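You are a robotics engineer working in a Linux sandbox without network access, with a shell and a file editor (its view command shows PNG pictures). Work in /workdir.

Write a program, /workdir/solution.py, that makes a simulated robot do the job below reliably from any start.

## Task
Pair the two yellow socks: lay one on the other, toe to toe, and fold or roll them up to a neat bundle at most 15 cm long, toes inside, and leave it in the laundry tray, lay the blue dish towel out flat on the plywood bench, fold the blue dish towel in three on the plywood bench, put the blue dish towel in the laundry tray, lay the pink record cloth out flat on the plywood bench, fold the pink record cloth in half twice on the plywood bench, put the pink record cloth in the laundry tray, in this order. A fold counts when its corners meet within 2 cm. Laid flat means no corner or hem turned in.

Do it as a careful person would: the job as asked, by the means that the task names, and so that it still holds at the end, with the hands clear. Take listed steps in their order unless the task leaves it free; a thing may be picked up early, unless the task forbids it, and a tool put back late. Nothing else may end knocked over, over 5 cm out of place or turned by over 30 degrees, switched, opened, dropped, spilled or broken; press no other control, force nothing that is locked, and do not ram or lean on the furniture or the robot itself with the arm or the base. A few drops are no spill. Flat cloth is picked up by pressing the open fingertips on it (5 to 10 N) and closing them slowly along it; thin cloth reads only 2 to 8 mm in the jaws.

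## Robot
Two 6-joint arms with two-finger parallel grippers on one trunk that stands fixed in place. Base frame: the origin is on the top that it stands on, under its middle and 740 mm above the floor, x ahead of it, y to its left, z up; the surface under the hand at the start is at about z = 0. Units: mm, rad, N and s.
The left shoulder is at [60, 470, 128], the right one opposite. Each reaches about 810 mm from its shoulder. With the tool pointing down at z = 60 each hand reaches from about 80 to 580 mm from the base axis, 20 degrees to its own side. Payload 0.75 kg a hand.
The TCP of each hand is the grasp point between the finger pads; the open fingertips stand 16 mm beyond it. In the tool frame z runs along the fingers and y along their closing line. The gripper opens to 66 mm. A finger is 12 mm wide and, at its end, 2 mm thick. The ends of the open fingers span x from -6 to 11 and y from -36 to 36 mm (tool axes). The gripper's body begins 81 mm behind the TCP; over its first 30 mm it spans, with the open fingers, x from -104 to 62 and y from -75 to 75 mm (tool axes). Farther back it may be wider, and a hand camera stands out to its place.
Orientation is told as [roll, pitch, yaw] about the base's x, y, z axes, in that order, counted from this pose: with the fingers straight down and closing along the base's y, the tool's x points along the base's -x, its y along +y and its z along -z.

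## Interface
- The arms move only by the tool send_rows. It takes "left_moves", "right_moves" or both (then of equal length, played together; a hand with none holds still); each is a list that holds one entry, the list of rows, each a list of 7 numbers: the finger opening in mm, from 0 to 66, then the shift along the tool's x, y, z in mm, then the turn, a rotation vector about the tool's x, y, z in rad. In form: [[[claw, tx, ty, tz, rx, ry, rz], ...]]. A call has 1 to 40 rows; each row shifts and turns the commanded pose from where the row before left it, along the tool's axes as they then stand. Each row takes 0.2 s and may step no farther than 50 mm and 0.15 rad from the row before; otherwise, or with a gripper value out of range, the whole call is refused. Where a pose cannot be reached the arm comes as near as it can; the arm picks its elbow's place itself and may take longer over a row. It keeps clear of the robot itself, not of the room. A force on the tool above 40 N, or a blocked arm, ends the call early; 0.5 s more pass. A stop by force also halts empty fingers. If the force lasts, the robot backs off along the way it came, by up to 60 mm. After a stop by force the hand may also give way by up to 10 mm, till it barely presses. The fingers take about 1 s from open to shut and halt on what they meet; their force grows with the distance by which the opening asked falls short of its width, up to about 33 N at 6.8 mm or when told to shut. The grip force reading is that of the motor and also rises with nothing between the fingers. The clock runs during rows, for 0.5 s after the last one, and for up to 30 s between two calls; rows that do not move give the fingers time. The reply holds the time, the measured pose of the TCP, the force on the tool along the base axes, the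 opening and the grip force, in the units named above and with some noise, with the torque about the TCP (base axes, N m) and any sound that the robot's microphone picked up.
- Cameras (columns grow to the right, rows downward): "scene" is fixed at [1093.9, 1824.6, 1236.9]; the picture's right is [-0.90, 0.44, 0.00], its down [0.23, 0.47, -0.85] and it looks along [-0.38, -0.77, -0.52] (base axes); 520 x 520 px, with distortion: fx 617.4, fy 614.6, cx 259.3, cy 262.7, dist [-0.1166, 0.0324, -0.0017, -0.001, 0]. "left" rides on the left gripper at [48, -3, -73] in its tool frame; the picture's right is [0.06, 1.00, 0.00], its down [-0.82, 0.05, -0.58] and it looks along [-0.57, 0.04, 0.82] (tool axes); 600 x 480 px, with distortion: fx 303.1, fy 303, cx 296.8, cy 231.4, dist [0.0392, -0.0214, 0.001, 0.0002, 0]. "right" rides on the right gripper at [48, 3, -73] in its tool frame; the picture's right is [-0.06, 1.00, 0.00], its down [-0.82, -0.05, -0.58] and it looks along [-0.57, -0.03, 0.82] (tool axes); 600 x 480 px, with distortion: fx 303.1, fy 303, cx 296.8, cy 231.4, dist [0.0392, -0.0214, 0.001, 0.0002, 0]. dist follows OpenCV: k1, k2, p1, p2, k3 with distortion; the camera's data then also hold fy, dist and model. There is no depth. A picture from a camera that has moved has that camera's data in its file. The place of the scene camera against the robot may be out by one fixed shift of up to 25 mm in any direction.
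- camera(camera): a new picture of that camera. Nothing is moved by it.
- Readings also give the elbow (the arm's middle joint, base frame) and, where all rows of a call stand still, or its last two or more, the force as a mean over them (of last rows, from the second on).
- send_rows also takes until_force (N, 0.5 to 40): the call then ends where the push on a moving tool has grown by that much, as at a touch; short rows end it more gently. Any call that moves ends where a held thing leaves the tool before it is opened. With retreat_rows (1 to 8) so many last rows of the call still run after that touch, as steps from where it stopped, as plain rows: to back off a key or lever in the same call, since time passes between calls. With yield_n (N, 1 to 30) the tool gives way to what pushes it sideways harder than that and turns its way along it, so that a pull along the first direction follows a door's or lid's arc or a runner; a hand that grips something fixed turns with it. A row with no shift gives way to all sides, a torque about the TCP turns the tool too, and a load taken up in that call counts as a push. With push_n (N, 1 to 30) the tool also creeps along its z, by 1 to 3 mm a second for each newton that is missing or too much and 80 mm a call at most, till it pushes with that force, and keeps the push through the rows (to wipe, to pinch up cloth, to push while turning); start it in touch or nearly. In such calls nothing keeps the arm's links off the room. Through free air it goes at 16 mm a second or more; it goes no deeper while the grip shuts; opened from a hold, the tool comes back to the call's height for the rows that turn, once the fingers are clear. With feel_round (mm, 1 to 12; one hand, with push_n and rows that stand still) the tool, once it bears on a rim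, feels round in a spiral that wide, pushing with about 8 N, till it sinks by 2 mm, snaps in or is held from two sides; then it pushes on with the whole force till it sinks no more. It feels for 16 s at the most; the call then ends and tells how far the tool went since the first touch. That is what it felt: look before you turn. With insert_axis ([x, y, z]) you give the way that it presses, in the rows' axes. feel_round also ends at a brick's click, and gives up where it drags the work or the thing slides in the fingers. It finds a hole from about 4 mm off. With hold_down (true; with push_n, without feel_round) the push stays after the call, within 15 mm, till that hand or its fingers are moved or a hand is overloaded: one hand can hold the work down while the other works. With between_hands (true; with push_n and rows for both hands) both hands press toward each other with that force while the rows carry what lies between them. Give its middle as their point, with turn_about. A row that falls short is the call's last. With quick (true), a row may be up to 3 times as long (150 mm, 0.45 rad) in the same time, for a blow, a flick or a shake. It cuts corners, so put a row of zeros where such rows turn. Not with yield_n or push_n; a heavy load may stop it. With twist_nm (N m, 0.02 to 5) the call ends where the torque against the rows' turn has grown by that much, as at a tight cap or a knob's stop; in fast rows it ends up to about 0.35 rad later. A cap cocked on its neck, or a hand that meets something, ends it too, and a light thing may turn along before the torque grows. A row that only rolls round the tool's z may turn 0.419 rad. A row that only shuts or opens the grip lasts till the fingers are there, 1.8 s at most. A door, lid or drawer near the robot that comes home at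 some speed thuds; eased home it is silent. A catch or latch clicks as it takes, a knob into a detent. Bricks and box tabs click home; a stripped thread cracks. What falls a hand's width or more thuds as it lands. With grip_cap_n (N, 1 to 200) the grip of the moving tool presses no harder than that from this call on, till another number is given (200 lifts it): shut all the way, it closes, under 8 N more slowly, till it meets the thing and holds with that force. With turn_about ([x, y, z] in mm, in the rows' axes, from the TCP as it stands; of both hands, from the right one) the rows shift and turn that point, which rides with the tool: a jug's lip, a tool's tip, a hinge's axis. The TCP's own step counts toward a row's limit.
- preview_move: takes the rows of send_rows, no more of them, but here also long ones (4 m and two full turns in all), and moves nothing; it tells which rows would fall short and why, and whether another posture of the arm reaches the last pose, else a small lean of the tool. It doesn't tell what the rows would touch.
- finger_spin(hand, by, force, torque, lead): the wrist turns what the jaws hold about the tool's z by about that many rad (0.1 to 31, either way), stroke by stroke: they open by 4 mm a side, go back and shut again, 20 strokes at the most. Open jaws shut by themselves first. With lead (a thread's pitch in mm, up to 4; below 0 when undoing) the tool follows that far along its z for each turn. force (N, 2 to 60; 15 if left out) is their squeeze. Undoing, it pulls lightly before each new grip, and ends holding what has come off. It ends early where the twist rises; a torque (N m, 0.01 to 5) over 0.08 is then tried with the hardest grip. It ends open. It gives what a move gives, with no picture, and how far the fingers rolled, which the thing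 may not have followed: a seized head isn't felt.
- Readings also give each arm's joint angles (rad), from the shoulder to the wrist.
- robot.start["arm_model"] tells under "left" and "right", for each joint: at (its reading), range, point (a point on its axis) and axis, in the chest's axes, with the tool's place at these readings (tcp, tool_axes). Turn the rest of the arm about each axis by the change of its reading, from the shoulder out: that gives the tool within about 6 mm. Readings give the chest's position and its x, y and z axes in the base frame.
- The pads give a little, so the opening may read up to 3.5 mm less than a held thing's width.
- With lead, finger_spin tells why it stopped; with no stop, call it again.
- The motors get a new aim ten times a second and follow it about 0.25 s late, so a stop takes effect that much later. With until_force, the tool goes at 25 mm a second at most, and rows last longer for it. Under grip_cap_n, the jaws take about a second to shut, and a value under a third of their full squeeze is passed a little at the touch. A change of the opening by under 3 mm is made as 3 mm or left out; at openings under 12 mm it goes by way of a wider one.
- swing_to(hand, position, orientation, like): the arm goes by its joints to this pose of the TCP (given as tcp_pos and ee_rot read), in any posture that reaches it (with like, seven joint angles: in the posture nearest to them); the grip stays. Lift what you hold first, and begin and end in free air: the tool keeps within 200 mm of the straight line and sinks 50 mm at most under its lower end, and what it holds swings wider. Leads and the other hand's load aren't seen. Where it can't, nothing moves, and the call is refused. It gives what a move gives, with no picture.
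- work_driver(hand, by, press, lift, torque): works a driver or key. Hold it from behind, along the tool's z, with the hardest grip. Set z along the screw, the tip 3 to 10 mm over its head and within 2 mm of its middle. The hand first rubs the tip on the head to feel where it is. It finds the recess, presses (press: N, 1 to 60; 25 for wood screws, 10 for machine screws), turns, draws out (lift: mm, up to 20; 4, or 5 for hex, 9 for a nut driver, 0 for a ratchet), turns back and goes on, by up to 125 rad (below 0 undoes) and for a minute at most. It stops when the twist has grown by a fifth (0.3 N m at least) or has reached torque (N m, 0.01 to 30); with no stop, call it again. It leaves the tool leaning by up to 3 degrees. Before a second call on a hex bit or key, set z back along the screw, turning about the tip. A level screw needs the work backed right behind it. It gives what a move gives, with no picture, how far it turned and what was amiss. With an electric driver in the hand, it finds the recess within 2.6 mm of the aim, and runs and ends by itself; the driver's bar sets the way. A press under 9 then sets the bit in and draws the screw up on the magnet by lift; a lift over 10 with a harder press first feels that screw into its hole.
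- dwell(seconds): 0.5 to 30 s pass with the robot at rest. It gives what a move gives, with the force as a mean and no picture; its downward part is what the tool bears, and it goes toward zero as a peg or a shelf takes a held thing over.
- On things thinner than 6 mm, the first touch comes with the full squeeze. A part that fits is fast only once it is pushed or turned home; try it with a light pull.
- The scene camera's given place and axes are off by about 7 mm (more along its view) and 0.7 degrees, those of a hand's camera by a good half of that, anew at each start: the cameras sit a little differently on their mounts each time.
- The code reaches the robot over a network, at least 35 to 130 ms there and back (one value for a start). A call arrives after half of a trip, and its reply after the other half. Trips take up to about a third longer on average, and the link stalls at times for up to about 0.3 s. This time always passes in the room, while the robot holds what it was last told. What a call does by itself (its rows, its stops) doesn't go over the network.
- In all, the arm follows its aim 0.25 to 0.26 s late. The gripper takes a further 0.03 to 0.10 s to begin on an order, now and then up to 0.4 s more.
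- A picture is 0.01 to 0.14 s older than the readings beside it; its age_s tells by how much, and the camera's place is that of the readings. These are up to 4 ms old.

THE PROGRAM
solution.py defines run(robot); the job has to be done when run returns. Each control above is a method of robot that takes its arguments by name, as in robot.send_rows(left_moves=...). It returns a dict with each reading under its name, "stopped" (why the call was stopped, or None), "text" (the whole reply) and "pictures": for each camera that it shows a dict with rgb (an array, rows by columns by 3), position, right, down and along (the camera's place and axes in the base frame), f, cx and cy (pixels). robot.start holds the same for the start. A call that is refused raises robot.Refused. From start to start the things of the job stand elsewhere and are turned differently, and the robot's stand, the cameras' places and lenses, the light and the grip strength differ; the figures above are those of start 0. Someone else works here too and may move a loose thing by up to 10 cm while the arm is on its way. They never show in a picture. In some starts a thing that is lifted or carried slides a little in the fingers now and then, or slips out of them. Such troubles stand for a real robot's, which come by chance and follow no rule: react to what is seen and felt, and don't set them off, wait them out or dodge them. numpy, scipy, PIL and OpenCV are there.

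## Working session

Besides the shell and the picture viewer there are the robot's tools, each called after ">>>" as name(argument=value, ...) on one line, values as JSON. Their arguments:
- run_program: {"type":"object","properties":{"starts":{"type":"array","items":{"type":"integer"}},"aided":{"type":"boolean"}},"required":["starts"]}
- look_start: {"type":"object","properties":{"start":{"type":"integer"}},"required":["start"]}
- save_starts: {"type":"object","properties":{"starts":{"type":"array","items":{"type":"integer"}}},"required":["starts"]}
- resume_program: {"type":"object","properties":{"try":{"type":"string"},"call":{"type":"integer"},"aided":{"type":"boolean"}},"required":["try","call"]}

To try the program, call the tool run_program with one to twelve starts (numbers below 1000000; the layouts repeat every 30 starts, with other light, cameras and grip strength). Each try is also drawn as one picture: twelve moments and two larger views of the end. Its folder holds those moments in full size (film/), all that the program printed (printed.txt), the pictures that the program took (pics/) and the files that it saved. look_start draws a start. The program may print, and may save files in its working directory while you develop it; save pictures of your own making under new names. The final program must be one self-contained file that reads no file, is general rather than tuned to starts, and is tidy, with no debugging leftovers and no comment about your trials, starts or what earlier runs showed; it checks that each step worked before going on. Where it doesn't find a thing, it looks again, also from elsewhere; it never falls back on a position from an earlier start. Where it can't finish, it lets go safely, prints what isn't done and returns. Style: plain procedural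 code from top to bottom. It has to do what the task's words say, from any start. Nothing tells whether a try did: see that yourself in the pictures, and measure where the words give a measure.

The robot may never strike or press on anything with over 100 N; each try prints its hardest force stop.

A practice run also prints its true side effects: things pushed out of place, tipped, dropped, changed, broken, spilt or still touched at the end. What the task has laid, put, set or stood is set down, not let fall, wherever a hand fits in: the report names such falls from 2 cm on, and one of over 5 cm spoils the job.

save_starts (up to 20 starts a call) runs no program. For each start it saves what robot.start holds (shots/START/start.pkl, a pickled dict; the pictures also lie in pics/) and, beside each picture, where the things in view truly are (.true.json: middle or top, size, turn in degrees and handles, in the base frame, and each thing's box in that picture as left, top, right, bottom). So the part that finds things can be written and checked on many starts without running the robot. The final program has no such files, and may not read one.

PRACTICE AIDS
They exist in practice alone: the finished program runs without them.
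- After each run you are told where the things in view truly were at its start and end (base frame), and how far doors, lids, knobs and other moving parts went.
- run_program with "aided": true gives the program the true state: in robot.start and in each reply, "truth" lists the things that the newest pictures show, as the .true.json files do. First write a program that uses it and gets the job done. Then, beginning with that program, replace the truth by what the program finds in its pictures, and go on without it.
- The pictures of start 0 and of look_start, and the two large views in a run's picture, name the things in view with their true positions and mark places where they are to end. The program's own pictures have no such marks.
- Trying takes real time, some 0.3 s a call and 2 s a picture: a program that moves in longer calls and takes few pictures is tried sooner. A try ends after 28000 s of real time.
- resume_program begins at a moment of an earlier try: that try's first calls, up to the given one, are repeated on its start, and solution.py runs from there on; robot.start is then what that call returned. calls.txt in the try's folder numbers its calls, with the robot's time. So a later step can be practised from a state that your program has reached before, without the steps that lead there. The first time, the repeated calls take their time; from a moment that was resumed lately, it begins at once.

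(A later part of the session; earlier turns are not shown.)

```bash
cd /workdir; cat dev/b_cam.py dev/c_hand.py
```

```text
# ---------------------------------------------------------------- the hand cameras

FINGER_CORNERS = np.array([[8.1, -33.5, 16], [8.1, 33.5, 16]])
FINGER_OUTLINES = [[[0, 212], [200, 150], [212, 210], [100, 480], [0, 480]],
                   [[600, 212], [380, 150], [368, 210], [465, 480], [600, 480]]]


def snap(hand):
    """A picture from a hand, with the joint angles and the camera's mount."""
    data = S['robot'].camera(camera=hand)
    trace_snap(hand, data)  #DEV
    data = data['pictures'][hand]
    tcp, axes = read_pose(hand)
    q = inverse(hand, tcp, axes)
    return dict(hand=hand, rgb=np.array(data['rgb']), q=joint_readings(hand) if q is None else q,
                lens=np.array([[data['f'], 0, data['cx']], [0, data['fy'], data['cy']], [0, 0, 1]]),
                dist=np.array(data['dist'], float), seat=axes.T @ (vec(*data['position']) - tcp),
                facing=axes.T @ np.array([data['right'], data['down'], data['along']], float).T)


def camera_pose(pic, error=None):
    """True place and axes of a picture's camera. The error: six joint offsets, mount shift, mount turn."""
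    error = S['error'][pic['hand']] if error is None else error
    tcp, axes = forward(pic['hand'], pic['q'] + error[:6])
    return tcp + axes @ (pic['seat'] + error[6:9]), axes @ rot_vec(error[9:]) @ pic['facing']


def rays(pic, pixels):
    flat = cv2.undistortPoints(np.asarray(pixels, float).reshape(-1, 1, 2), pic['lens'], pic['dist'])[:, 0]
    flat = np.c_[flat, np.ones(len(flat))]
    return flat / np.linalg.norm(flat, axis=1)[:, None]


def project(pic, points):
    """Pixels of points in the base frame; far outside the picture for points that are not in view."""
    place, axes = camera_pose(pic)
    local = (np.asarray(points, np.float32) - place.astype(np.float32)) @ axes.astype(np.float32)
    depth = np.maximum(local[..., 2], 1)
    x, y = local[..., 0] / depth, local[..., 1] / depth
    k1, k2, p1, p2, k3 = (float(v) for v in pic['dist'])
    r = np.minimum(x * x + y * y, 2.5)
    gain = 1 + r * (k1 + r * (k2 + r * k3))
    u = (x * gain + 2 * p1 * x * y + p2 * (r + 2 * x * x)) * float(pic['lens'][0, 0]) + float(pic['lens'][0, 2])
    v = (y * gain + 2 * p2 * x * y + p1 * (r + 2 * y * y)) * float(pic['lens'][1, 1]) + float(pic['lens'][1, 2])
    return np.where(r < 2.5, u, -99).astype(np.float32), np.where(r < 2.5, v, -99).astype(np.float32)


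def find_fingers(pics):
    """The corners of the open fingertips, and the pixels that the fingers leave free."""
    grey = np.sort([cv2.GaussianBlur(cv2.cvtColor(p['rgb'], cv2.COLOR_RGB2GRAY), (0, 0), 0.7) for p in pics], 0)[-2]
    free = np.full(grey.shape, 255, np.uint8)
    corners = []
    for sign, left, outline in ((1, 140, FINGER_OUTLINES[0]), (-1, 350, FINGER_OUTLINES[1])):
        window = grey[140:240, left:left + 100]
        y, x = np.nonzero(window < cv2.threshold(window, 0, 255, cv2.THRESH_OTSU)[0])
        best = np.argsort(sign * x - 1.5 * y)[-3:]
        corners.append([x[best].mean() + left, y[best].mean() + 140])
        cv2.fillPoly(free, [np.array(outline)], 0)
    return np.array(corners), free


def matched_rays(pics):
    """Pairs of rays to the same feature, for every two pictures."""
    sift = cv2.SIFT_create(1000, contrastThreshold=0.02)
    found = []
    for pic in pics:
        grey = (255 * (cv2.cvtColor(pic['rgb'], cv2.COLOR_RGB2GRAY) / 255) ** 0.6).astype(np.uint8)
        keys, marks = sift.detectAndCompute(cv2.GaussianBlur(grey, (0, 0), 0.6), S['free'][pic['hand']])
        found.append((rays(pic, [k.pt for k in keys]), np.sqrt(marks / marks.sum(1)[:, None])) if len(keys) > 9 else None)
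    pairs = []
    for i, a in enumerate(found):
        for j, b in enumerate(found[:i]):
            if a is None or b is None:
                continue
            likeness = a[1] @ b[1].T
            best = likeness.argmax(1)
            top = 1 - np.partition(likeness, -2, axis=1)[:, -2:]
            good = np.nonzero((top[:, 1] < 0.6 * top[:, 0]) & (likeness.argmax(0)[best] == np.arange(len(best))))[0]
            if len(good) >= 5:
                good = good[::1 + len(good) // 50]
                pairs.append((i, j, a[0][good], b[0][best[good]]))
    return pairs


def calibrate(pics):
    """Finds the joint offsets and camera mounts under which the pictures agree with each other."""
    corners = {}
    S['free'] = {}
    for hand in HANDS:
        corners[hand], S['free'][hand] = find_fingers([p for p in pics if p['hand'] == hand])
    pairs = matched_rays(pics)
    spread = np.r_[np.tile([0.01, 0.005, 0.005, 0.035, 0.03, 0.045] + [4] * 3 + [0.005] * 3, 2), [0.004] * 6 * len(pics)]
    x = np.zeros(len(spread))
    for sweep in range(12):
        scale = max(0.7, 12 * 0.65 ** sweep)
        normal, slope = np.diag(1 / spread ** 2), x / spread ** 2
        cameras, chains = [], []
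        for i, pic in enumerate(pics):
            first, own = 12 * HANDS.index(pic['hand']), slice(24 + 6 * i, 30 + 6 * i)
            error = x[first:first + 12] + np.r_[x[own], np.zeros(6)]
            place, axes = camera_pose(pic, error)
            chain = np.zeros((6, len(x)))
            for k, nudge in enumerate(np.eye(12) * 1e-5):
                moved, tilted = camera_pose(pic, error + nudge)
                chain[:, first + k] = np.r_[moved - place, (tilted @ axes.T)[[2, 0, 1], [1, 2, 0]]] / 1e-5
            chain[:, own] = chain[:, first:first + 6]
            cameras.append((place, axes))
            chains.append(chain)
        for i, j, a, b in pairs:
            a, b, base = a @ cameras[i][1].T, b @ cameras[j][1].T, cameras[j][0] - cameras[i][0]
            way = unit(base)
            na, nb = np.cross(way, a), np.cross(b, way)
            size = np.sqrt((na * na + nb * nb).sum(1) + 1e-9)[:, None] / pics[i]['lens'][0, 0]
            skew = np.cross(a, b) / size
            miss = skew @ way
            shift = (skew - miss[:, None] * way) / norm(base)
            part = np.c_[-shift, np.cross(a, nb) / size, shift, np.cross(b, na) / size]
            weight = 1 / (scale * (1 + (miss / scale) ** 2)) ** 2
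            chain = np.vstack([chains[i], chains[j]])
            normal += chain.T @ (part.T @ (part * weight[:, None])) @ chain
            slope += chain.T @ (part.T @ (weight * miss))
        for n, hand in enumerate(HANDS):
            pic, mount = next(p for p in pics if p['hand'] == hand), slice(12 * n + 6, 12 * n + 12)
            miss = finger_miss(pic, corners[hand], x[mount])
            part = np.array([finger_miss(pic, corners[hand], x[mount] + d) - miss for d in np.eye(6) * 1e-5]).T / 1e-5
            normal[mount, mount] += part.T @ part
            slope[mount] += part.T @ miss
        x -= np.linalg.solve(normal, slope)
    for n, hand in enumerate(HANDS):
        S['error'][hand] = x[12 * n:12 * n + 12]
        S['aim'][hand] = where(hand)


def finger_miss(pic, corners, mount):
    seen = rays(pic, corners)
    due = (FINGER_CORNERS - pic['seat'] - mount[:3]) @ rot_vec(mount[3:]) @ pic['facing']
    return (due[:, :2] / due[:, 2:] - seen[:, :2] / seen[:, 2:]).ravel() * 200



# ---------------------------------------------------------------- going places and looking

SURVEY = [(0.15, -0.15, 1.45, 0, 1.85, 0.15), (0.2, -0.5, 2.0, 0, 1.2, -0.3), (0.7, 0.1, 1.5, 0, 1.55, 0.6),
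          (0.5, 0.1, 0.9, 0, 2.1, -0.8), (0.85, 0.15, 0.65, 0, 2.05, 0), (0.6, 0.35, 0.9, 0, 1.9, 0.9),
          (0.6, 0.12, 0.92, 0.7, 1.87, 0.98)]
FAST, REACH = 480, 715


def other(hand):
    return HANDS[1 - HANDS.index(hand)]


def posture(hand, q):
    """The pose for joint angles of the right arm, mirrored for the left."""
    return pose_of(hand, *forward(hand, np.array(q) * ([-1, 1, 1, -1, 1, -1] if hand == 'left' else 1)))


def rest(hand):
    return pose((270, SIDE[hand] * 440), 260, -SIDE[hand] * 0.3)


def travel(goals, opening=OPEN):
    """Takes empty hands up and over to their poses; a hand that has none goes to rest if it is in the way."""
    goals = dict(goals)
    for hand in HANDS:
        if hand not in goals and norm(S['aim'][hand][:2] - goals[other(hand)][:2]) < 420:
            goals[hand] = rest(hand)
    for attempt in range(4):
        up = {h: raised(S['aim'][h], 110) for h in goals if S['aim'][h][2] < 100 and norm((S['aim'][h] - goals[h])[:2]) > 60}
        legs = [{**up, 'speed': 350}] if up else []
        if attempt > 1:
            legs.append({h: rest(h) for h in HANDS})
        if move(*legs, {**goals, 'grip': dict.fromkeys(goals, opening), 'speed': FAST}, {'rows': 1}):
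            return
    raise GiveUp('a hand was stopped on its way')


def look(goals):
    travel(goals)
    pics = [snap(h) for h in goals]
    keep('look', pics)  #DEV
    return pics


def survey():
    """Pictures of the whole bench, from poses that differ enough to calibrate on."""
    pics = []
    for q in SURVEY:
        travel({h: posture(h, q) for h in HANDS})
        pics += [snap(h) for h in HANDS]
    return pics


def overview(y=0.0):
    """Pictures of a strip of the bench, 40 cm wide and from front to back."""
    return look({h: pose((370, y + SIDE[h] * 215), 340, -SIDE[h] * np.pi / 2, (0.08, -SIDE[h] * 0.17)) for h in HANDS})


def look_at(xy):
    """A picture of a place from above, by the nearer hand."""
    hand = min(HANDS, key=lambda h: distance(h, xy))
    out = bearing(hand, xy)
    xy = S['shoulder'][hand][:2] + np.clip(distance(hand, xy), 260, 800) * heading(out)
    for lean in np.arange(0, 1.3, 0.05):
        goal = pose(xy - (35 + 320 * np.sin(lean)) * heading(out), 320 * np.cos(lean), out, lean * heading(out))
        goal[0] = max(goal[0], 170)
        if motor_angles(hand, goal) is not None:
            break
    return look({hand: goal})


def find(colour, pics, height=2.0, most=1):
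    """The largest patches of a colour; takes more pictures till they are found and seen all round."""
    for attempt in range(6):
        found = patches(pics, colour, height)[:most]
        if not found or found[0]['area'] < 6000:
            pics = survey()
            continue
        hidden = [(s['line'][~s['seen']], s['centre']) for s in found if (~s['seen']).sum() > 8]
        if not hidden or attempt > 3:
            keep('find', pics)  #DEV
            return found
        points, centre = hidden[0]
        first = points[np.random.default_rng(attempt).integers(len(points))]
        place = points[np.linalg.norm(points - first, axis=1) < 120].mean(0)
        pics = pics + look_at(place + 40 * unit(place - centre))
    raise GiveUp('nothing %s is to be seen' % colour)


def tray_pictures():
    """Pictures of both halves of the tray."""
    centre = in_tray(-50, 0)
    return [look({'left': pose(centre + vec(0, 55 * way), 360, way * np.pi / 2, (0.12, 0))})[0] for way in (1, -1)]


def find_tray(pics):
    for attempt in range(3):
        tray = fit_tray(pics)
        if tray:
            S['tray'] = tray
            return
        pics = survey()
    raise GiveUp('the laundry tray is not to be seen')


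# ---------------------------------------------------------------- where and how to stand on a cloth

# A grip is the place where one fingertip stands on the cloth, and the way from the cloth's edge to that place.
DEPTH, PILE_DEPTH, INSET, RIM_GAP = 35.0, 52.0, 16.0, 24.0


def stance(hand, xy, yaw, lean=(0, 0), facing=0.0):
    """A pose on the bench, in reach, with the closing line level and as nearly square to `yaw` as can be.

    Of the two ways round it takes the one nearer to `facing`, and of `lean` the part that keeps the line level.
    """
    out = bearing(hand, xy)
    xy = S['shoulder'][hand][:2] + np.clip(distance(hand, xy), 150, REACH) * heading(out)
    spare = 18 * heading(out)
    for share in np.linspace(1, 0, 11):
        ahead = out + share * wrap(2 * (yaw - out)) / 2
        way, behind = heading(ahead), out + wrap(ahead + np.pi - out)
        turn = behind if np.cos(ahead - facing) < 0 and abs(behind - out) < 2.6 else ahead
        found = within_reach(hand, pose(xy + spare, 0, turn, way * (way @ lean)), way, 1 - 0.25 * share - way @ lean)
        if found is not None:
            break
    else:
        found = pose(xy + spare, 0, out)
    return raised(shifted(found, -spare), TRAY_FLOOR * (beyond_rim(xy, S['tray']) < 0))


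def lean_for(gap):
    """How far two hands lean toward each other, so that their bodies stay clear at this distance."""
    return float(np.clip(0.18 + (215 - gap) / 190, 0.18, 0.7))


def stances(grips, turns=None):
    """The poses for grips, such that the hands can go on to turn by so much."""
    poses = {}
    for hand, (at, inward) in grips.items():
        span = grips.get(other(hand), grips[hand])[0] - at
        facing = (bearing(hand, at) - SIDE[hand] - turns[hand]) / 2 if turns else S['aim'][hand][3]
        poses[hand] = stance(hand, at, angle_of(inward) + np.pi / 2, lean_for(norm(span)) * unit(span), facing)
    return poses


def clears_rim(grip, opening=OPEN):
    gaps = beyond_rim(grip[0] - np.outer([0, opening], grip[1]), S['tray'])
    return gaps.min() > RIM_GAP or gaps.max() < -RIM_GAP


def off_rim(grip, opening=OPEN):
    """The grip, moved deeper into the cloth where a finger would meet the tray's rim; None if that is no help."""
    deeper = [(grip[0] + more * grip[1], grip[1]) for more in range(0, 50, 4)]
    return next((g for g in deeper if clears_rim(g, opening)), None)


def effort(hand, grip):
    """How awkward a grip is for a hand: nought in easy reach, infinite out of reach."""
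    at, inward = grip
    if distance(hand, at) > REACH or not clears_rim(grip, 56):
        return np.inf
    p = stance(hand, at, angle_of(inward) + np.pi / 2)
    cramped = max(0, 220 - distance(hand, at)) / 30 + max(0, 150 - at[0]) / 15
    return norm(p[4:]) + 5 * abs(heading(p[3]) @ inward) + cramped


def handier(grip):
    return min(HANDS, key=lambda h: (effort(h, grip) + distance(h, grip[0]) / 1000, distance(h, grip[0])))


def moved_to(hand, xy, z, turn=0.0):
    """A hand's present pose, moved to a place and turned as far as its wrist allows."""
    out = bearing(hand, xy)
    return pose(xy, z, out + np.clip(S['aim'][hand][3] + turn - out, -2.7, 2.7))


# ---------------------------------------------------------------- pinching and stroking

def holds(hand):
    return S['grip'][hand] == 0 and S['last'][hand + '_opening'] > 0.4


def press(targets, above):
    """Sets the fingertips down on their places with a light force."""
    move({**{h: raised(p, above + S['floor'][h]) for h, p in targets.items()}, 'speed': 300})
    aims = {h: shifted(p, (p - where(h))[:2] - 3 * heading(bearing(h, p))) for h, p in targets.items()}
    depth = {h: S['floor'][h] - 6 + targets[h][2] for h in targets}
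    for attempt in range(6):
        move({**{h: raised(aims[h], depth[h]) for h in targets}, 'speed': 100}, {'rows': 1})
        light = [h for h in targets if S['last'][h + '_contact_force'][2] < 7]
        if not light:
            break
        for h in light:
            depth[h] -= 4
    for h in targets:
        S['floor'][h] = float(np.clip(where(h)[2] - targets[h][2], -10, 8))


def pinch(targets, inward, opening, top):
    """Sets one finger of each hand on its target and sweeps the cloth up against it with the other."""
    sweep = {h: opening / 2 * across(heading(p[3])) * np.sign(across(heading(p[3])) @ inward[h]) for h, p in targets.items()}
    starts = {h: shifted(p, -sweep[h]) for h, p in targets.items()}
    move({**{h: raised(p, top + 60) for h, p in starts.items()}, 'grip': dict.fromkeys(targets, opening), 'speed': FAST})
    press(starts, top + 16)
    info = {h: f"err={(where(h) - starts[h])[:2].round(0)} z={where(h)[2]:.0f} F={S['last'][h + '_contact_force'][2]}" for h in targets}  #DEV
    shut = {h: shifted(S['aim'][h], sweep[h]) for h in targets}
    lifted = {h: raised(p, p[2] + S['floor'][h] + 30) for h, p in targets.items()}
    closed = dict.fromkeys(targets, 0)
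    if not move({**shut, 'grip': closed, 'rows': 6}, {'rows': 2}, {**lifted, 'speed': 60}, {'rows': 1}):
        move({'grip': closed}, {**lifted, 'speed': 60})
    log('RES pinch', opening, {h: info[h] + f' -> {state(h)} off={(where(h) - targets[h])[:2].round(0)} lean={targets[h][4:]}' for h in targets})  #DEV
    return all(holds(h) for h in targets)


def take(shape, grips, turns, opening=52, top=0, tilt=0.0):
    """Looks closely once more and pinches a thing; returns whether every hand has it.

    A tilt brings the outer finger down to the bench while the inner one stands on a pile.
    """
    targets = {h: tilted(p, tilt * grips[h][1]) for h, p in stances(grips, turns).items()}
    pics = look({h: backed(raised(p, top), 150) for h, p in targets.items()})
    drifts = {pic['hand']: drift(shape, pic, grips[pic['hand']][0]) for pic in pics}
    S['doubted'] = not S['doubted'] and any(d is None for d in drifts.values())
    if S['doubted']:
        log('RES doubted')  #DEV
        return False
    targets = {h: shifted(p, vec(0, 0) if drifts[h] is None else drifts[h]) for h, p in targets.items()}
    if pinch(targets, {h: grips[h][1] for h in grips}, opening, top):
        return True
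    put_down(grips)
    return False


def tilted(p, by):
    return p + np.r_[0, 0, 0, 0, by]


def stroke(grips, top=0):
    """Pins cloth with one finger and opens the other outward over it, which lays a curled hem or corner down."""
    grips = {h: off_rim(grip) for h, grip in grips.items() if off_rim(grip) and distance(h, grip[0]) < REACH}
    if not grips:
        return
    ramp = TUNE['ramp']
    pins = {h: tilted(p, (-0.05 - ramp) * grips[h][1]) for h, p in stances(grips).items()}
    travel({h: raised(p, top + 60) for h, p in pins.items()}, 4)
    press(pins, top + 22)
    if TUNE['peek']: peek('pin', list(pins)[:1])  #DEV
    ends = {h: tilted(shifted(S['aim'][h], -31 * grips[h][1]), ramp * grips[h][1]) for h in pins}
    if TUNE['peek']:  #DEV
        move({**{h: (S['aim'][h] + p) / 2 for h, p in ends.items()}, 'grip': dict.fromkeys(pins, 35), 'rows': 4}); peek('half', list(pins)[:1])  #DEV
        move({**ends, 'grip': dict.fromkeys(pins, OPEN), 'rows': 4}); peek('swept', list(pins)[:1])  #DEV
    move({**ends, 'grip': dict.fromkeys(pins, OPEN), 'rows': 7}, {'rows': 1},
         {**{h: raised(p, top + 60) for h, p in ends.items()}, 'speed': 150})
    if TUNE['peek']: peek('up', list(pins)[:1])  #DEV


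# ---------------------------------------------------------------- carrying and letting go

def carry(*legs):
    """Moves with cloth in the hands; returns False as soon as a hand has lost it or cannot go on."""
    hands = [h for h in HANDS if any(h in leg for leg in legs)]
    for attempt in range(4):
        if not all(holds(h) for h in hands):
            break
        if move(*legs):
            return all(holds(h) for h in hands)
        gaps = [sum(norm(leg[h][:3] - S['aim'][h][:3]) for h in hands if h in leg) or np.inf for leg in legs]
        legs = legs[int(np.argmin(gaps)):]
    log('RES lost', {h: state(h) for h in hands})  #DEV
    return False


def let_go(hands, opening):
    """Opens the fingers and draws them off upward."""
    above = {h: backed(S['aim'][h], 65) for h in hands}
    if TUNE['peek']: peek('held', list(hands)[:1]); move({'grip': dict.fromkeys(hands, opening)}); peek('open', list(hands)[:1])  #DEV
    for attempt in range(3):
        if move({'grip': dict.fromkeys(hands, opening)}, {**above, 'speed': 200}):
            break
    if TUNE['peek']: peek('off', list(hands)[:1]); tlog(TUNE['peek'])  #DEV


def put_down(hands):
    """Lowers whatever the hands still hold where they are, and lets go."""
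    low = {h: raised(S['aim'][h], min(S['aim'][h][2], 45)) for h in hands if holds(h)}
    if low:
        move({**low, 'speed': 150})
    let_go(hands, 50)


def set_down(legs, places, opening):
    """Carries cloth along the legs and the last bit down to its places, making up for the sag of the arms, and lets go."""
    if carry(*legs):
        sag = {h: np.r_[(where(h) - S['aim'][h])[:3], 0, 0, 0] for h in places}
        if carry({**{h: raised(p, p[2] + S['floor'][h]) - sag[h] for h, p in places.items()}, 'speed': 100}):
            log('RES down', {h: (where(h) - p)[:3].round(0) for h, p in places.items()})  #DEV
            let_go(places, opening)
            return True
    put_down(places)
    return False


def hoist(goals):
    """The legs that take held cloth to the poses, rising first; two hands keep their distance while they turn."""
    legs = []
    for share, rise in ((0.1, 0.45), (0.35, 0.85), (0.68, 1), (1, 1)):
        leg = {h: S['aim'][h] + vec(share, share, rise, share, share, share) * (p - S['aim'][h]) for h, p in goals.items()}
        if len(leg) == 2:
            before, span, after = ((poses['left'] - poses['right'])[:2] for poses in (S['aim'], leg, goals))
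            short = (1 - share) * norm(before) + share * norm(after) - norm(span)
            leg = {h: shifted(p, SIDE[h] * short / 2 * unit(span)) for h, p in leg.items()}
        legs.append({**leg, 'speed': 330})
    return legs


def spread(places, run, hang, opening=26):
    """Lets held cloth hang, then lays it out by sinking along `run` to the places, and lets go."""
    def stage(share, z):
        return {h: raised(shifted(p, (share - 1) * run), p[2] + z) for h, p in places.items()}
    legs = [{'rows': 2}, stage(0.24, 0.93 * hang), stage(0.57, 0.6 * hang),
            stage(1 - 35 / norm(run), min(48, 0.4 * hang)), stage(1 - 10 / norm(run), 18)]
    return set_down(hoist(stage(0, hang + 35)) + legs, places, opening)


def leaning_back(hand, p, way):
    """A pose with the fingers pointing back against `way` as far as can be, so that a hem let go falls forward."""
    trials = (tilted(p, -lean * way) for lean in np.arange(TUNE['tilt'], 0, -0.05))
    return next((t for t in trials if motor_angles(hand, raised(t, 40)) is not None and motor_angles(hand, t) is not None), p)


def flip(places, opening=26):
    """Folds the held edge over to the places, along a path on which the cloth hangs without pulling."""
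    starts = S['aim']
    half = np.mean([norm((places[h] - starts[h])[:2]) for h in places]) / 2
    legs = [{**{h: raised(starts[h] + share * (p - starts[h]), p[2] + 18 + rise * half) for h, p in places.items()}, 'speed': 170}
            for share, rise in ((0.12, 0.25), (0.36, 0.64), (0.5, 0.7), (0.66, 0.58), (0.95, 0.05))]
    return set_down(legs, places, opening)


# ---------------------------------------------------------------- taking hold of a heap or a pile

def tip_grip(shape, tip):
    body = GRID[shape['mask']]
    inward = unit(body[np.linalg.norm(body - tip, axis=1) < 55].mean(0) - tip)
    return tip + (DEPTH + 3) * inward, inward


def middle_grips(shape):
    """Grips round about the middle of a patch."""
    room = ndimage.distance_transform_edt(shape['mask'])
    middle = GRID[np.unravel_index((room - np.linalg.norm(GRID - shape['centre'], axis=-1) / 20).argmax(), room.shape)]
    return [(middle + 25 * heading(a), heading(a)) for a in np.arange(8) * np.pi / 4]


def best_tip(shape, hands, shun=()):
    """The hand and the grip for the tip that juts out most, and lies far from the places to shun."""
    far = np.linalg.norm(shape['line'] - shape['centre'], axis=1)
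    corners, options = corners_of(shape), [(-8, grip) for grip in middle_grips(shape)]
    for i in np.nonzero(far == ndimage.maximum_filter1d(far, 31, mode='wrap'))[0]:
        grip = tip_grip(shape, shape['line'][i])
        flaw = min([c['flaw'] for c in corners if norm(c['at'] - shape['line'][i]) < 15] + [8])
        options.append((far[i] / 30 - flaw / 4 + min([norm(grip[0] - p) for p in shun], default=0) / 60, off_rim(grip) or grip))
    options = [(effort(hand, grip) + 4 * rank - gain, hand, grip) for gain, grip in options for rank, hand in enumerate(hands)]
    cost, hand, grip = min(options, key=lambda option: option[0])
    if cost == np.inf:
        raise GiveUp('the %s thing lies out of reach' % shape['colour'])
    return hand, grip


def trail(shape, hand, grip, goal, run, hang):
    """Lifts a thing by one grip and draws it out over the bench, the held tip first."""
    way = unit(run)
    turn = wrap(angle_of(-way) - angle_of(grip[1]))
    log('RES trail', hand, grip, goal)  #DEV
    if not (take(shape, {hand: grip}, {hand: turn}, 58, top=30) and spread({hand: moved_to(hand, goal, 8, turn)}, run, hang, 30)):
        return False
    behind = goal - 15 * way, -way
    stroke({hand if effort(hand, behind) < 1 else handier(behind): behind}, 10)
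    return True


def end_grip(shape, way, depth):
    """A grip in the middle of the end from which `way` leads into a folded thing, and the length behind it."""
    inward, body = axis_of(shape, way), GRID[shape['mask']]
    along = body @ inward
    middle = body[along < along.min() + 2 * depth].mean(0)
    along = along[np.abs(cross(body - middle, inward)) < 12]
    return (middle + (along.min() + depth - middle @ inward) * inward, inward), np.ptp(along) - depth


def put_in_tray(shape, out, side, top=10):
    """Takes a folded thing by its left end and lays it at a place in the tray; returns it as it then lies."""
    find_tray(tray_pictures())
    way, thick = S['tray']['side'], top > 20
    for attempt in range(4):
        grip, behind = end_grip(shape, vec(0, -1) if TUNE['carry'] != 'side' or not thick else vec(1, 0), 48 if thick else TUNE['deep'])
        turn = wrap(angle_of(-way) - angle_of(grip[1]))
        if take(shape, {'left': grip}, {'left': turn}, OPEN, top, 0.1 if thick else 0.03):
            break
        shape = find(shape['colour'], look_at(shape['centre']), shape['height'])[0]
    else:
        return shape
    rim, goal = in_tray(out, -TRAY_SIZE[1] / 2), in_tray(out, side + (behind - DEPTH) / 2)
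    place = moved_to('left', goal, TRAY_FLOOR + max(10, top / 2), turn)
    if behind > 160:
        # A long pile is drawn over the rim, since its layers would part if it hung.
        path = (rim - 50 * way, 62), (rim + 30 * way, 62), (goal - 15 * way, 32)
        set_down([{'left': pose(xy, z, place[3]), 'speed': 150} for xy, z in path], {'left': place}, 30)
    elif carry(*hoist({'left': pose(rim + 20 * way, behind + 85, place[3])})):
        spread({'left': place}, goal - rim - 20 * way, behind, 44 if thick else 30)
    else:
        put_down(['left'])
    pics = tray_pictures()
    find_tray(pics)
    return find(shape['colour'], pics, shape['height'] + TRAY_FLOOR)[0]


def lies_in_tray(shape):
    return beyond_rim(shape['line'], S['tray']).max() < 6
```

```bash
cd /workdir; cat dev/d_see.py
```

```text
# ---------------------------------------------------------------- seeing things on the bench

CELL = 2.0
ORIGIN = vec(-40, -600)
GRID = np.stack(np.meshgrid(np.arange(410) * CELL + ORIGIN[0], np.arange(650) * CELL + ORIGIN[1], indexing='ij'), -1)


def cell_of(xy):
    index = np.round((np.asarray(xy)[..., :2] - ORIGIN) / CELL).astype(int)
    return np.clip(index[..., 0], 0, GRID.shape[0] - 1), np.clip(index[..., 1], 0, GRID.shape[1] - 1)


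def warped(pic, height):
    """A picture as seen from above on a level plane, and how well each cell is seen."""
    u, v = project(pic, np.dstack([GRID, np.full(GRID.shape[:2], height)]))
    rgb = cv2.remap(cv2.GaussianBlur(pic['rgb'].astype(np.float32), (0, 0), 0.7), u, v, cv2.INTER_LINEAR) + 2
    room = cv2.distanceTransform(np.pad(S['free'][pic['hand']][1:-1, 1:-1], 1), cv2.DIST_L2, 3)
    place = camera_pose(pic)[0]
    far = ((GRID - place[:2]) ** 2).sum(-1) + (place[2] - height) ** 2
    return rgb, np.minimum(cv2.remap(room, u, v, cv2.INTER_LINEAR) / 25, 1) ** 2 * (300 * place[2] / far) ** 4


def learn_bench(pics):
    """Notes the tint of the bench in each camera, against which all colours are judged, and how far it reaches."""
    S['wood'] = {}
    middle = (np.abs(GRID - [350, -50]) < [200, 280]).all(-1)
    for hand in HANDS:
        views = [warped(p, 0) for p in pics if p['hand'] == hand]
        rgb = np.concatenate([view[middle & (weight > 0)] for view, weight in views])
        S['wood'][hand] = np.median(np.log(rgb[:, ::2] / rgb[:, 1:2]), 0)
    wood = ndimage.binary_opening(top_view(pics, 'wood', 0.0)[0], iterations=5)
    hull = cv2.convexHull(np.argwhere(wood)[:, ::-1].astype(np.int32))
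    S['bench'] = cv2.fillConvexPoly(np.zeros(wood.shape, np.uint8), hull, 1) > 0
    for hand in HANDS:
        S['bench'] &= np.linalg.norm(GRID - S['shoulder'][hand][:2], axis=-1) > 130


def likeness(rgb, hand, colour):
    """Above zero where the colour is seen."""
    red, blue = np.moveaxis(np.log(rgb[..., ::2] / rgb[..., 1:2]) - S['wood'][hand], -1, 0)
    if colour == 'yellow':
        score = np.minimum(-blue - 0.23, 0.45 - np.abs(red - 0.1))
    elif colour == 'blue':
        score = np.minimum(-red - 0.15, blue - 0.39)
    elif colour == 'pink':
        score = np.minimum(red + 0.6 * blue - 0.28, np.minimum(red, blue - 0.05))
    elif colour == 'wood':
        score = np.minimum(0.12 - np.abs(red), 0.14 - np.abs(blue))
    else:
        score = np.minimum(np.minimum(0.17 - np.abs(blue - 0.31), 0.16 - np.abs(red + 0.16)), rgb[..., 1] / 80 - 1)
    return np.clip(score, -0.15, 0.15)


def top_view(pics, colour, height):
    """Where on the bench the pictures show a colour, and where they show anything."""
    total, sure = np.zeros((2, *GRID.shape[:2]))
    for pic in pics:
        rgb, weight = warped(pic, height)
        seen = weight > 0
        score, bright = likeness(rgb[seen], pic['hand'], colour), rgb[seen].max(-1)
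        weight = weight[seen] * ((bright > 62) | ((bright > 28) & (score > 0.1)))
        total[seen] += weight * score
        sure[seen] += weight
    known = sure > 1e-5
    score = cv2.GaussianBlur(np.where(known, total / (sure + 1e-12), -0.05), (0, 0), 0.8)
    return ndimage.binary_opening(score > 0), known


def shape_of(mask, known):
    """The outline of a patch, counterclockwise with a point every 2 mm, and which of it is truly seen."""
    line = max(cv2.findContours(mask.astype(np.uint8), cv2.RETR_EXTERNAL, cv2.CHAIN_APPROX_NONE)[0], key=len)[:, 0, ::-1]
    line = ndimage.gaussian_filter1d(line * CELL + ORIGIN, 1.0, axis=0, mode='wrap')
    if cross(line, np.roll(line, -1, 0)).sum() < 0:
        line = line[::-1]
    closed = np.vstack([line, line[:1]])
    run = np.r_[0, np.cumsum(np.linalg.norm(np.diff(closed, axis=0), axis=1))]
    line = np.stack([np.interp(np.arange(0, run[-1], 2.0), run, closed[:, k]) for k in (0, 1)], 1)
    hidden = ndimage.binary_dilation(ndimage.binary_opening(~known & ~mask, iterations=2), iterations=4)
    return dict(mask=mask, known=known, line=line, seen=~hidden[cell_of(line)],
                area=mask.sum() * CELL ** 2, centre=GRID[mask].mean(0))


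def patches(pics, colour, height):
    """The patches of a colour on the bench, the largest first."""
    mask, known = top_view(pics, colour, height)
    mask = ndimage.binary_fill_holes(mask)
    labels, count = ndimage.label(mask)
    sizes = np.bincount(labels.ravel(), minlength=count + 1)[1:] * CELL ** 2
    shapes = [shape_of(labels == k + 1, known) for k in np.argsort(-sizes) if sizes[k] > 3000]
    return [dict(s, colour=colour, height=height, all=mask) for s in shapes if S['bench'][cell_of(s['centre'])]]


def line_through(points):
    """The middle and direction (first point toward last) of a line fit, and the largest miss."""
    middle = points.mean(0)
    way = np.linalg.svd(points - middle, full_matrices=False)[2][0]
    way = way * np.sign(way @ (points[-1] - points[0]))
    return middle, way, float(np.abs(cross(points - middle, way)).max())


def corners_of(shape):
    """The points where an outline turns sharply; the lower its flaw, the more one is like a cloth's corner."""
    line, count = shape['line'], len(shape['line'])
    before, after = line - np.roll(line, 12, 0), np.roll(line, -12, 0) - line
    turn = np.arctan2(cross(before, after), (before * after).sum(1))
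    found = []
    for i in np.nonzero((turn > 0.7) & (turn == ndimage.maximum_filter1d(turn, 25, mode='wrap')))[0]:
        if not shape['seen'][(i + np.arange(-6, 7)) % count].all():
            continue
        (a, back, rough_a), (b, ahead, rough_b) = (line_through(line[(i + s * np.arange(4, 21)) % count]) for s in (-1, 1))
        angle = np.arctan2(cross(ahead, back), ahead @ back) % (2 * np.pi)
        meet = a + back * cross(b - a, ahead) / cross(back, ahead) if 0.3 < angle < 2.8 else line[i]
        blunt = np.linalg.norm(line - meet, axis=1).min()
        found.append(dict(at=meet if blunt < 7 else line[i], index=i, hems=(ahead, back), inward=unit(ahead + back), angle=angle,
                          flaw=abs(angle - np.pi / 2) / 0.25 + max(blunt - 3, 0) / 3 + (rough_a + rough_b) / 4))
    return found


def axis_of(shape, way):
    """Of the four directions along the smallest rectangle round an outline, the nearest to `way`."""
    slant = np.radians(cv2.minAreaRect(shape['line'].astype(np.float32))[2])
    return heading(angle_of(way) + wrap(4 * (slant - angle_of(way))) / 4)


def box_of(shape, way):
    """A four-sided fit to an outline: box[i, j] is the corner at end i along `way` and on side j across it."""
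    line, ahead = shape['line'], axis_of(shape, way)
    local = line @ np.c_[ahead, across(ahead)]
    low, high = local.min(0), local.max(0)
    local = (2 * local - low - high) / (high - low)
    sides = {}
    for axis in (0, 1):
        for end in (0, 1):
            on_side = (np.abs(local[:, 1 - axis]) < 0.72) & (local[:, axis] * (2 * end - 1) > 0)
            fit = cv2.fitLine(line[on_side].astype(np.float32), cv2.DIST_L1, 0, 0.01, 0.01).ravel().astype(float)
            sides[axis, end] = fit[2:], fit[:2]
    box = np.zeros((2, 2, 2))
    for i, j in np.ndindex(2, 2):
        (a, u), (b, v) = sides[0, i], sides[1, j]
        box[i, j] = a + u * cross(b - a, v) / cross(u, v)
    return box


def sides_of(box):
    """The two lengths and the two widths of a box."""
    return np.linalg.norm(box[1] - box[0], axis=1), np.linalg.norm(box[:, 1] - box[:, 0], axis=1)


def size_of(shape):
    """The width and the length of the smallest rectangle round an outline."""
    return np.sort(cv2.minAreaRect(shape['line'].astype(np.float32))[1])


def drift(shape, pic, at):
    """How far a picture shows the outline near a place from where it was; None if it is not there any more."""
    mask, known = top_view([pic], shape['colour'], shape['height'])
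    mask = ndimage.binary_fill_holes(mask)
    i, j = cell_of(at)
    new, old = (np.pad((2.0 * m - 1) * k, size)[i:i + 2 * size + 1, j:j + 2 * size + 1].astype(np.float32)
                for m, k, size in ((mask, known, 35), (shape['all'], 1, 48)))
    shifts = np.stack(np.mgrid[13:-14:-1, 13:-14:-1], -1) * CELL
    fit = cv2.matchTemplate(old, new, cv2.TM_CCORR) / max(np.abs(new).sum(), 1) - 1e-4 * (shifts ** 2).sum(-1)
    best = shifts[np.unravel_index(fit.argmax(), fit.shape)]
    log('    drift', pic['hand'], best, round(float(fit.max()), 2))  #DEV
    return best if fit.max() > 0.75 and norm(best) < 22 else None


# ---------------------------------------------------------------- the tray

TRAY_SIZE, TRAY_FLOOR, TRAY_RIM = vec(350, 320), 4.0, 35.0


def beyond_rim(points, tray):
    """How far places lie outside a tray's rim; below zero inside it."""
    return (np.abs((points - tray['centre']) @ np.c_[tray['out'], tray['side']]) - TRAY_SIZE / 2).max(-1)


def fit_tray(pics):
    """Where an outline of the tray's size best parts white from wood; None if it fits nowhere.

    Of the tray's axes, `out` runs away from the robot and `side` to its left.
    """
    white = top_view(pics, 'white', TRAY_RIM)[0].astype(np.float32) - top_view(pics, 'wood', TRAY_RIM)[0]
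    around = np.stack(np.mgrid[-125:126, -125:126], -1) * CELL
    best, most = None, 0.45
    for yaw in np.radians(np.arange(-30, 31)):
        tray = dict(centre=vec(0, 0), out=heading(yaw), side=across(heading(yaw)))
        gap = beyond_rim(around, tray)
        ring = -np.sign(gap) * np.maximum(22 - np.abs(gap), 0)
        fit = cv2.filter2D(white, -1, (ring / np.abs(ring).sum()).astype(np.float32), borderType=cv2.BORDER_CONSTANT)
        if fit.max() > most:
            best, most = dict(tray, centre=GRID[np.unravel_index(fit.argmax(), fit.shape)]), fit.max()
    log('RES tray', best and (best['centre'], np.degrees(angle_of(best['out'])).round()), round(float(most), 2), truth('laundry')['centre'], truth('laundry')['yaw'])  #DEV
    return best


def in_tray(out, side):
    return S['tray']['centre'] + out * S['tray']['out'] + side * S['tray']['side']


def tray_edge():
    """How far to the left the bench is free of the tray."""
    return min(in_tray(end * TRAY_SIZE[0] / 2, -TRAY_SIZE[1] / 2)[1] for end in (-1, 1))
```

```bash
cd /workdir; cat dev/e_cloth.py
```

```text
# ---------------------------------------------------------------- laying a cloth out flat

# A fold is the way it goes, the share of the length at which the corners land, its hands, and the size it leaves.
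TOWEL = dict(name='blue dish towel', colour='blue', width=277.0, length=402.0, lane=10.0, place=(-80, 0),
             folds=[(vec(1, 0), 0.66, HANDS, (268, 280)), (vec(-1, 0), 0.98, HANDS, (137, 282))])
RECORD_CLOTH = dict(name='pink record cloth', colour='pink', width=259.0, length=259.0, lane=60.0, place=(85, -68),
                    folds=[(vec(-1, 0), 0.99, HANDS, (130, 264)), (vec(0, -1), 0.99, ['left'], (130, 134))])
TRAILS = {'right': (vec(190, 140), vec(0.6, -0.8)), 'left': (vec(450, 200), vec(-0.55, -0.83))}
PARKING = vec(290, -420)


def share_of(cloth, shape):
    return shape['area'] / (cloth['width'] * cloth['length'])


def hem_grip(shape, end, along, inward):
    """A grip on a hem as near to its end as the cloth lies under the finger."""
    for inset in INSET + np.arange(0, 31, 5):
        at = end + inset * along + DEPTH * inward
        if shape['mask'][cell_of(at - 10 * along)]:
            return at, inward
    return tip_grip(shape, end)


def hem_grips(shape, box):
    """Grips at both corners of the hem at which a box begins."""
    return [hem_grip(shape, box[0, j], unit(box[0, 1 - j] - box[0, j]), unit(box[1, j] - box[0, j])) for j in (0, 1)]


def straight_run(shape, corner, step):
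    """The far end of the straight piece of outline that starts at a corner."""
    line = shape['line']
    path = line[(corner['index'] + step * np.arange(3, min(220, len(line) // 2))) % len(line)] - corner['at']
    end = 10
    while end + 1 < len(path) and np.abs(cross(path[:end], unit(path[end + 1]))).max() < 6:
        end += 1
    return corner['at'] + path[end - 2]


def holds_on(cloth, shape):
    """The ways to hold a cloth in two places: the cost, the grips, how far it will hang, and whether by a whole hem."""
    width, length = cloth['width'], cloth['length']
    corners, options = corners_of(shape), []
    if share_of(cloth, shape) > 0.85:
        for way in (vec(1, 0), vec(0, 1), vec(0, -1), vec(-1, 0)):
            box = box_of(shape, way)
            lengths, widths = sides_of(box)
            sideways = widths.mean() > width + 50
            options.append((0.5 - 0.5 * way[0] + 5 * sideways, hem_grips(shape, box), (width if sideways else length) - DEPTH, True))
        return options
    for corner in corners:
        if abs(corner['angle'] - np.pi / 2) > 0.5:
            continue
        for step, hem in zip((1, -1), corner['hems']):
            run_end = straight_run(shape, corner, step)
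            ends = [(run_end, 2.5)] + [(c['at'], 0.3 * min(c['flaw'], 5)) for c in corners if unit(c['at'] - corner['at']) @ hem > 0.975]
            for end, cost in ends:
                span, along = norm(end - corner['at']), unit(end - corner['at'])
                held, hanging = (width, length) if span < width + 25 else (length, width)
                gapped = norm(run_end - corner['at']) < 0.75 * span
                if not (0.8 * held if gapped else 175) < span < held + 25:
                    continue
                cost += 0.5 * corner['flaw'] + abs(held - span) / 40 + gapped + (held > width)
                inward = step * across(along)
                grips = hem_grip(shape, corner['at'], along, inward), hem_grip(shape, end, -along, inward)
                options.append((cost, grips, np.hypot(hanging, held - span) - DEPTH, span > held - 35))
    tip = shape['line'][np.linalg.norm(shape['line'] - shape['centre'], axis=1).argmax()]
    spans = np.linalg.norm(shape['line'] - tip, axis=1)
    if length > width and spans.max() > 0.75 * np.hypot(width, length):
        grips = tip_grip(shape, tip), tip_grip(shape, shape['line'][spans.argmax()])
        options.append((6.0, grips, width * length / spans.max() - 10, False))
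    return options


def best_hold(cloth, shape, shun):
    """The most promising two-handed hold, or None."""
    best, least = None, 8.0
    for cost, pair, hang, whole in sorted(holds_on(cloth, shape), key=lambda option: option[0]):
        cost += 0.7 * sum(norm(at - p) < 70 for at, inward in pair for p in shun)
        for left, right in (pair, pair[::-1]):
            turn = wrap(np.pi / 2 - angle_of(left[0] - right[0]))
            if cost < least and abs(turn) < 1.85 and norm(left[0] - right[0]) > 145:
                total = cost + 0.4 * abs(turn) + effort('left', left) + effort('right', right)
                if total < least:
                    best, least = ({'left': left, 'right': right}, turn, hang, whole), total
    log('RES hold', round(least, 1), best)  #DEV
    return best


def lay(cloth, shape, grips, turn, hang, whole):
    """Lifts a cloth with both hands and lays it out away from the robot; returns the places where it was let go."""
    if not take(shape, grips, dict.fromkeys(grips, turn)):
        return []
    gap = norm((S['aim']['left'] - S['aim']['right'])[:2]) + 3
    run = min(hang + (35 if whole else 110), 390)
    # A cloth that is held by its long side goes to the right, where both hands will reach its short hem.
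    y = min(cloth['lane'] if gap < cloth['width'] + 25 else -70, tray_edge() - 60 - gap / 2)
    places = {}
    for hand in HANDS:
        yaw = np.clip(S['aim'][hand][3] + turn + SIDE[hand], -2.1, 2.1) - SIDE[hand]
        places[hand] = pose((155 + run, y + SIDE[hand] * gap / 2), 7, yaw, (0, -SIDE[hand] * lean_for(gap)))
    if not spread(places, vec(run, 0), hang):
        return []
    stroke({h: (p[:2] - vec(15, 5 * SIDE[h]), vec(-1, 0)) for h, p in places.items()})
    return [p[:2] for p in places.values()]


def flaws_of(cloth, shape, slack):
    """Where a cloth that lies nearly flat falls short of its full outline: grips to stroke from, the worst first."""
    box = box_of(shape, vec(1, 0))
    sizes = np.array(sides_of(box))
    full = vec(cloth['length'], cloth['width'])[::1 if sizes[0].mean() > sizes[1].mean() else -1]
    axes = unit((box[1] - box[0]).sum(0)), unit((box[:, 1] - box[:, 0]).sum(0))
    flaws = []
    for u, v in np.ndindex(5, 5):
        inward = vec((u == 0) - (u == 4), (v == 0) - (v == 4))
        if inward.any():
            along, beside = vec(4 - u, u) / 4, vec(4 - v, v) / 4
            at = beside @ (along @ box.swapaxes(0, 1))
            dent = 0 if shape['mask'][cell_of(at)] else np.linalg.norm(shape['line'] - at, axis=1).min()
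            short = (np.abs(inward) * (full - [beside @ sizes[0], along @ sizes[1]])).max()
            way = unit(inward @ axes)
            flaws.append((max(dent + 1, short), at + max(48, 2 * dent + 14) * way, way))
    worst = []
    for size, at, way in sorted(flaws, key=lambda flaw: -flaw[0]):
        if size > 11 + slack and all(norm(at - grip[0]) > 100 for grip in worst):
            worst.append((at, way))
    log('RES flat?', sizes.round(0).tolist(), round(max(f[0] for f in flaws), 1), [g[0].round(0).tolist() for g in worst])  #DEV
    return worst


def flatten(cloth, shape):
    """Lifts, lays and strokes a cloth again and again, till it lies flat with its length away from the robot."""
    shun, widest, in_vain, slack, stroked = [], 0.0, 0, 0.0, False
    for attempt in range(32):
        share = share_of(cloth, shape)
        note(f"flatten {attempt} share {share:.2f}", cloth['colour'])  #DEV
        if share > 0.85:
            box, flaws = box_of(shape, vec(1, 0)), flaws_of(cloth, shape, slack)
            handy = (sides_of(box)[0].mean() > cloth['length'] - 50 and unit(box[1, 0] - box[0, 0])[0] > 0.92
                     and abs(shape['centre'][1] - cloth['lane']) < 70 and 125 < box[..., 0].min() and box[..., 0].max() < 630)
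            if handy and not flaws:
                return shape
            if flaws and not stroked:
                for grip in flaws[:5]:
                    stroke({handier(grip): grip})
                shape, stroked = find(cloth['colour'], overview(shape['centre'][1]))[0], True
                slack += 1.5
                continue
            shun = []
        in_vain, widest = (0 if share > min(widest + 0.04, 0.85) else in_vain + 1), max(widest, share)
        hold = best_hold(cloth, shape, shun) if in_vain < 3 and share > 0.38 else None
        if hold:
            shun = lay(cloth, shape, *hold)
        else:
            hand, grip = best_tip(shape, ('right', 'left'), shun)
            start, way = TRAILS[hand]
            hang = np.hypot(cloth['width'], cloth['length']) - DEPTH - 20
            run = way * min(hang + 110, 540 if hand == 'right' else 420)
            shun, widest = [start + run if trail(shape, hand, grip, start + run, run, hang) else grip[0]], 0.0
        shape, stroked = find(cloth['colour'], overview(cloth['lane'] - 30 if hold else -110))[0], False
    raise GiveUp('the %s does not lie flat' % cloth['name'])


# ---------------------------------------------------------------- folding a cloth and putting it away

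def fold(shape, way, share, hands):
    """Folds one end of a cloth along `way`, so that its corners land at that share of its length; returns it anew."""
    depth, opening, tilt = (DEPTH, 52, 0.0) if len(hands) == 2 else (PILE_DEPTH, OPEN, TUNE['tilt2'])
    for attempt in range(4):
        box = box_of(shape, way)
        spans = box[1] - box[0]
        if len(hands) == 2:
            order = np.argsort(-box[0, :, 1])
            grips, shifts = dict(zip(hands, [hem_grips(shape, box)[j] for j in order])), dict(zip(hands, spans[order]))
        else:
            inward = unit(spans.sum(0))
            grips, shifts = {hands[0]: (box[0].mean(0) + depth * inward - vec(TUNE['near'], 0), inward)}, {hands[0]: spans.mean(0)}
        log('RES fold', box.reshape(4, 2).round(0).tolist())  #DEV
        if take(shape, grips, dict.fromkeys(grips, 0.0), opening, 0, tilt):
            places = {h: raised(shifted(S['aim'][h], share * shifts[h] - 2 * depth * grips[h][1]), 10) for h in hands}
            if flip({h: leaning_back(h, p, grips[h][1]) for h, p in places.items()}):
                if TUNE['look']: judge('unstroked', find(shape['colour'], overview(shape['centre'][1]), 5.0)[0])  #DEV
                stroke({h: (p[:2] - 18 * grips[h][1] - vec(0, 5 * SIDE[h]), -grips[h][1]) for h, p in places.items()})
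            return find(shape['colour'], overview(shape['centre'][1]), 5.0)[0]
        shape = find(shape['colour'], overview(shape['centre'][1]), shape['height'])[0]
    return shape


def has_size(shape, size):
    """Whether a folded cloth has the size and the square outline that it has when its corners meet."""
    miss = size_of(shape) - np.sort(size)
    judge(f"size {size_of(shape)} fill {shape['area'] / size_of(shape).prod():.2f}", shape)  #DEV
    return TUNE['lax'] or -24 < miss.min() and miss.max() < 26 and shape['area'] > 0.82 * size_of(shape).prod()


def fold_away(cloth, pics):
    """Lays a cloth out flat, folds it and puts it in the tray; begins anew where a step comes out badly."""
    shape = find(cloth['colour'], pics, 8.0)[0]
    for attempt in range(4):
        shape = flatten(cloth, shape)
        for way, share, hands, size in cloth['folds']:
            shape = fold(shape, way, share, hands)
            if not has_size(shape, size):
                break
        else:
            shape = put_in_tray(shape, *cloth['place'])
            if has_size(shape, size) and lies_in_tray(shape):
                return
    raise GiveUp('the %s does not stay folded' % cloth['name'])


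def park(cloth, pics):
    """Moves a heap to the far right, out of the way of the other things."""
    for attempt in range(4):
        shape = find(cloth['colour'], pics, 12.0)[0]
        if shape['line'][:, 1].max() < -270:
            break
        grip = min(middle_grips(shape), key=lambda g: effort('right', g) + abs(g[1][0]))
        if take(shape, {'right': grip}, {'right': 0.0}, 60, top=50):
            place = moved_to('right', PARKING, 30)
            set_down(hoist({'right': raised(place, 230)}) + [{'right': raised(place, 50)}], {'right': place}, 60)
        pics = look_at(PARKING) + look_at(shape['centre'])
```

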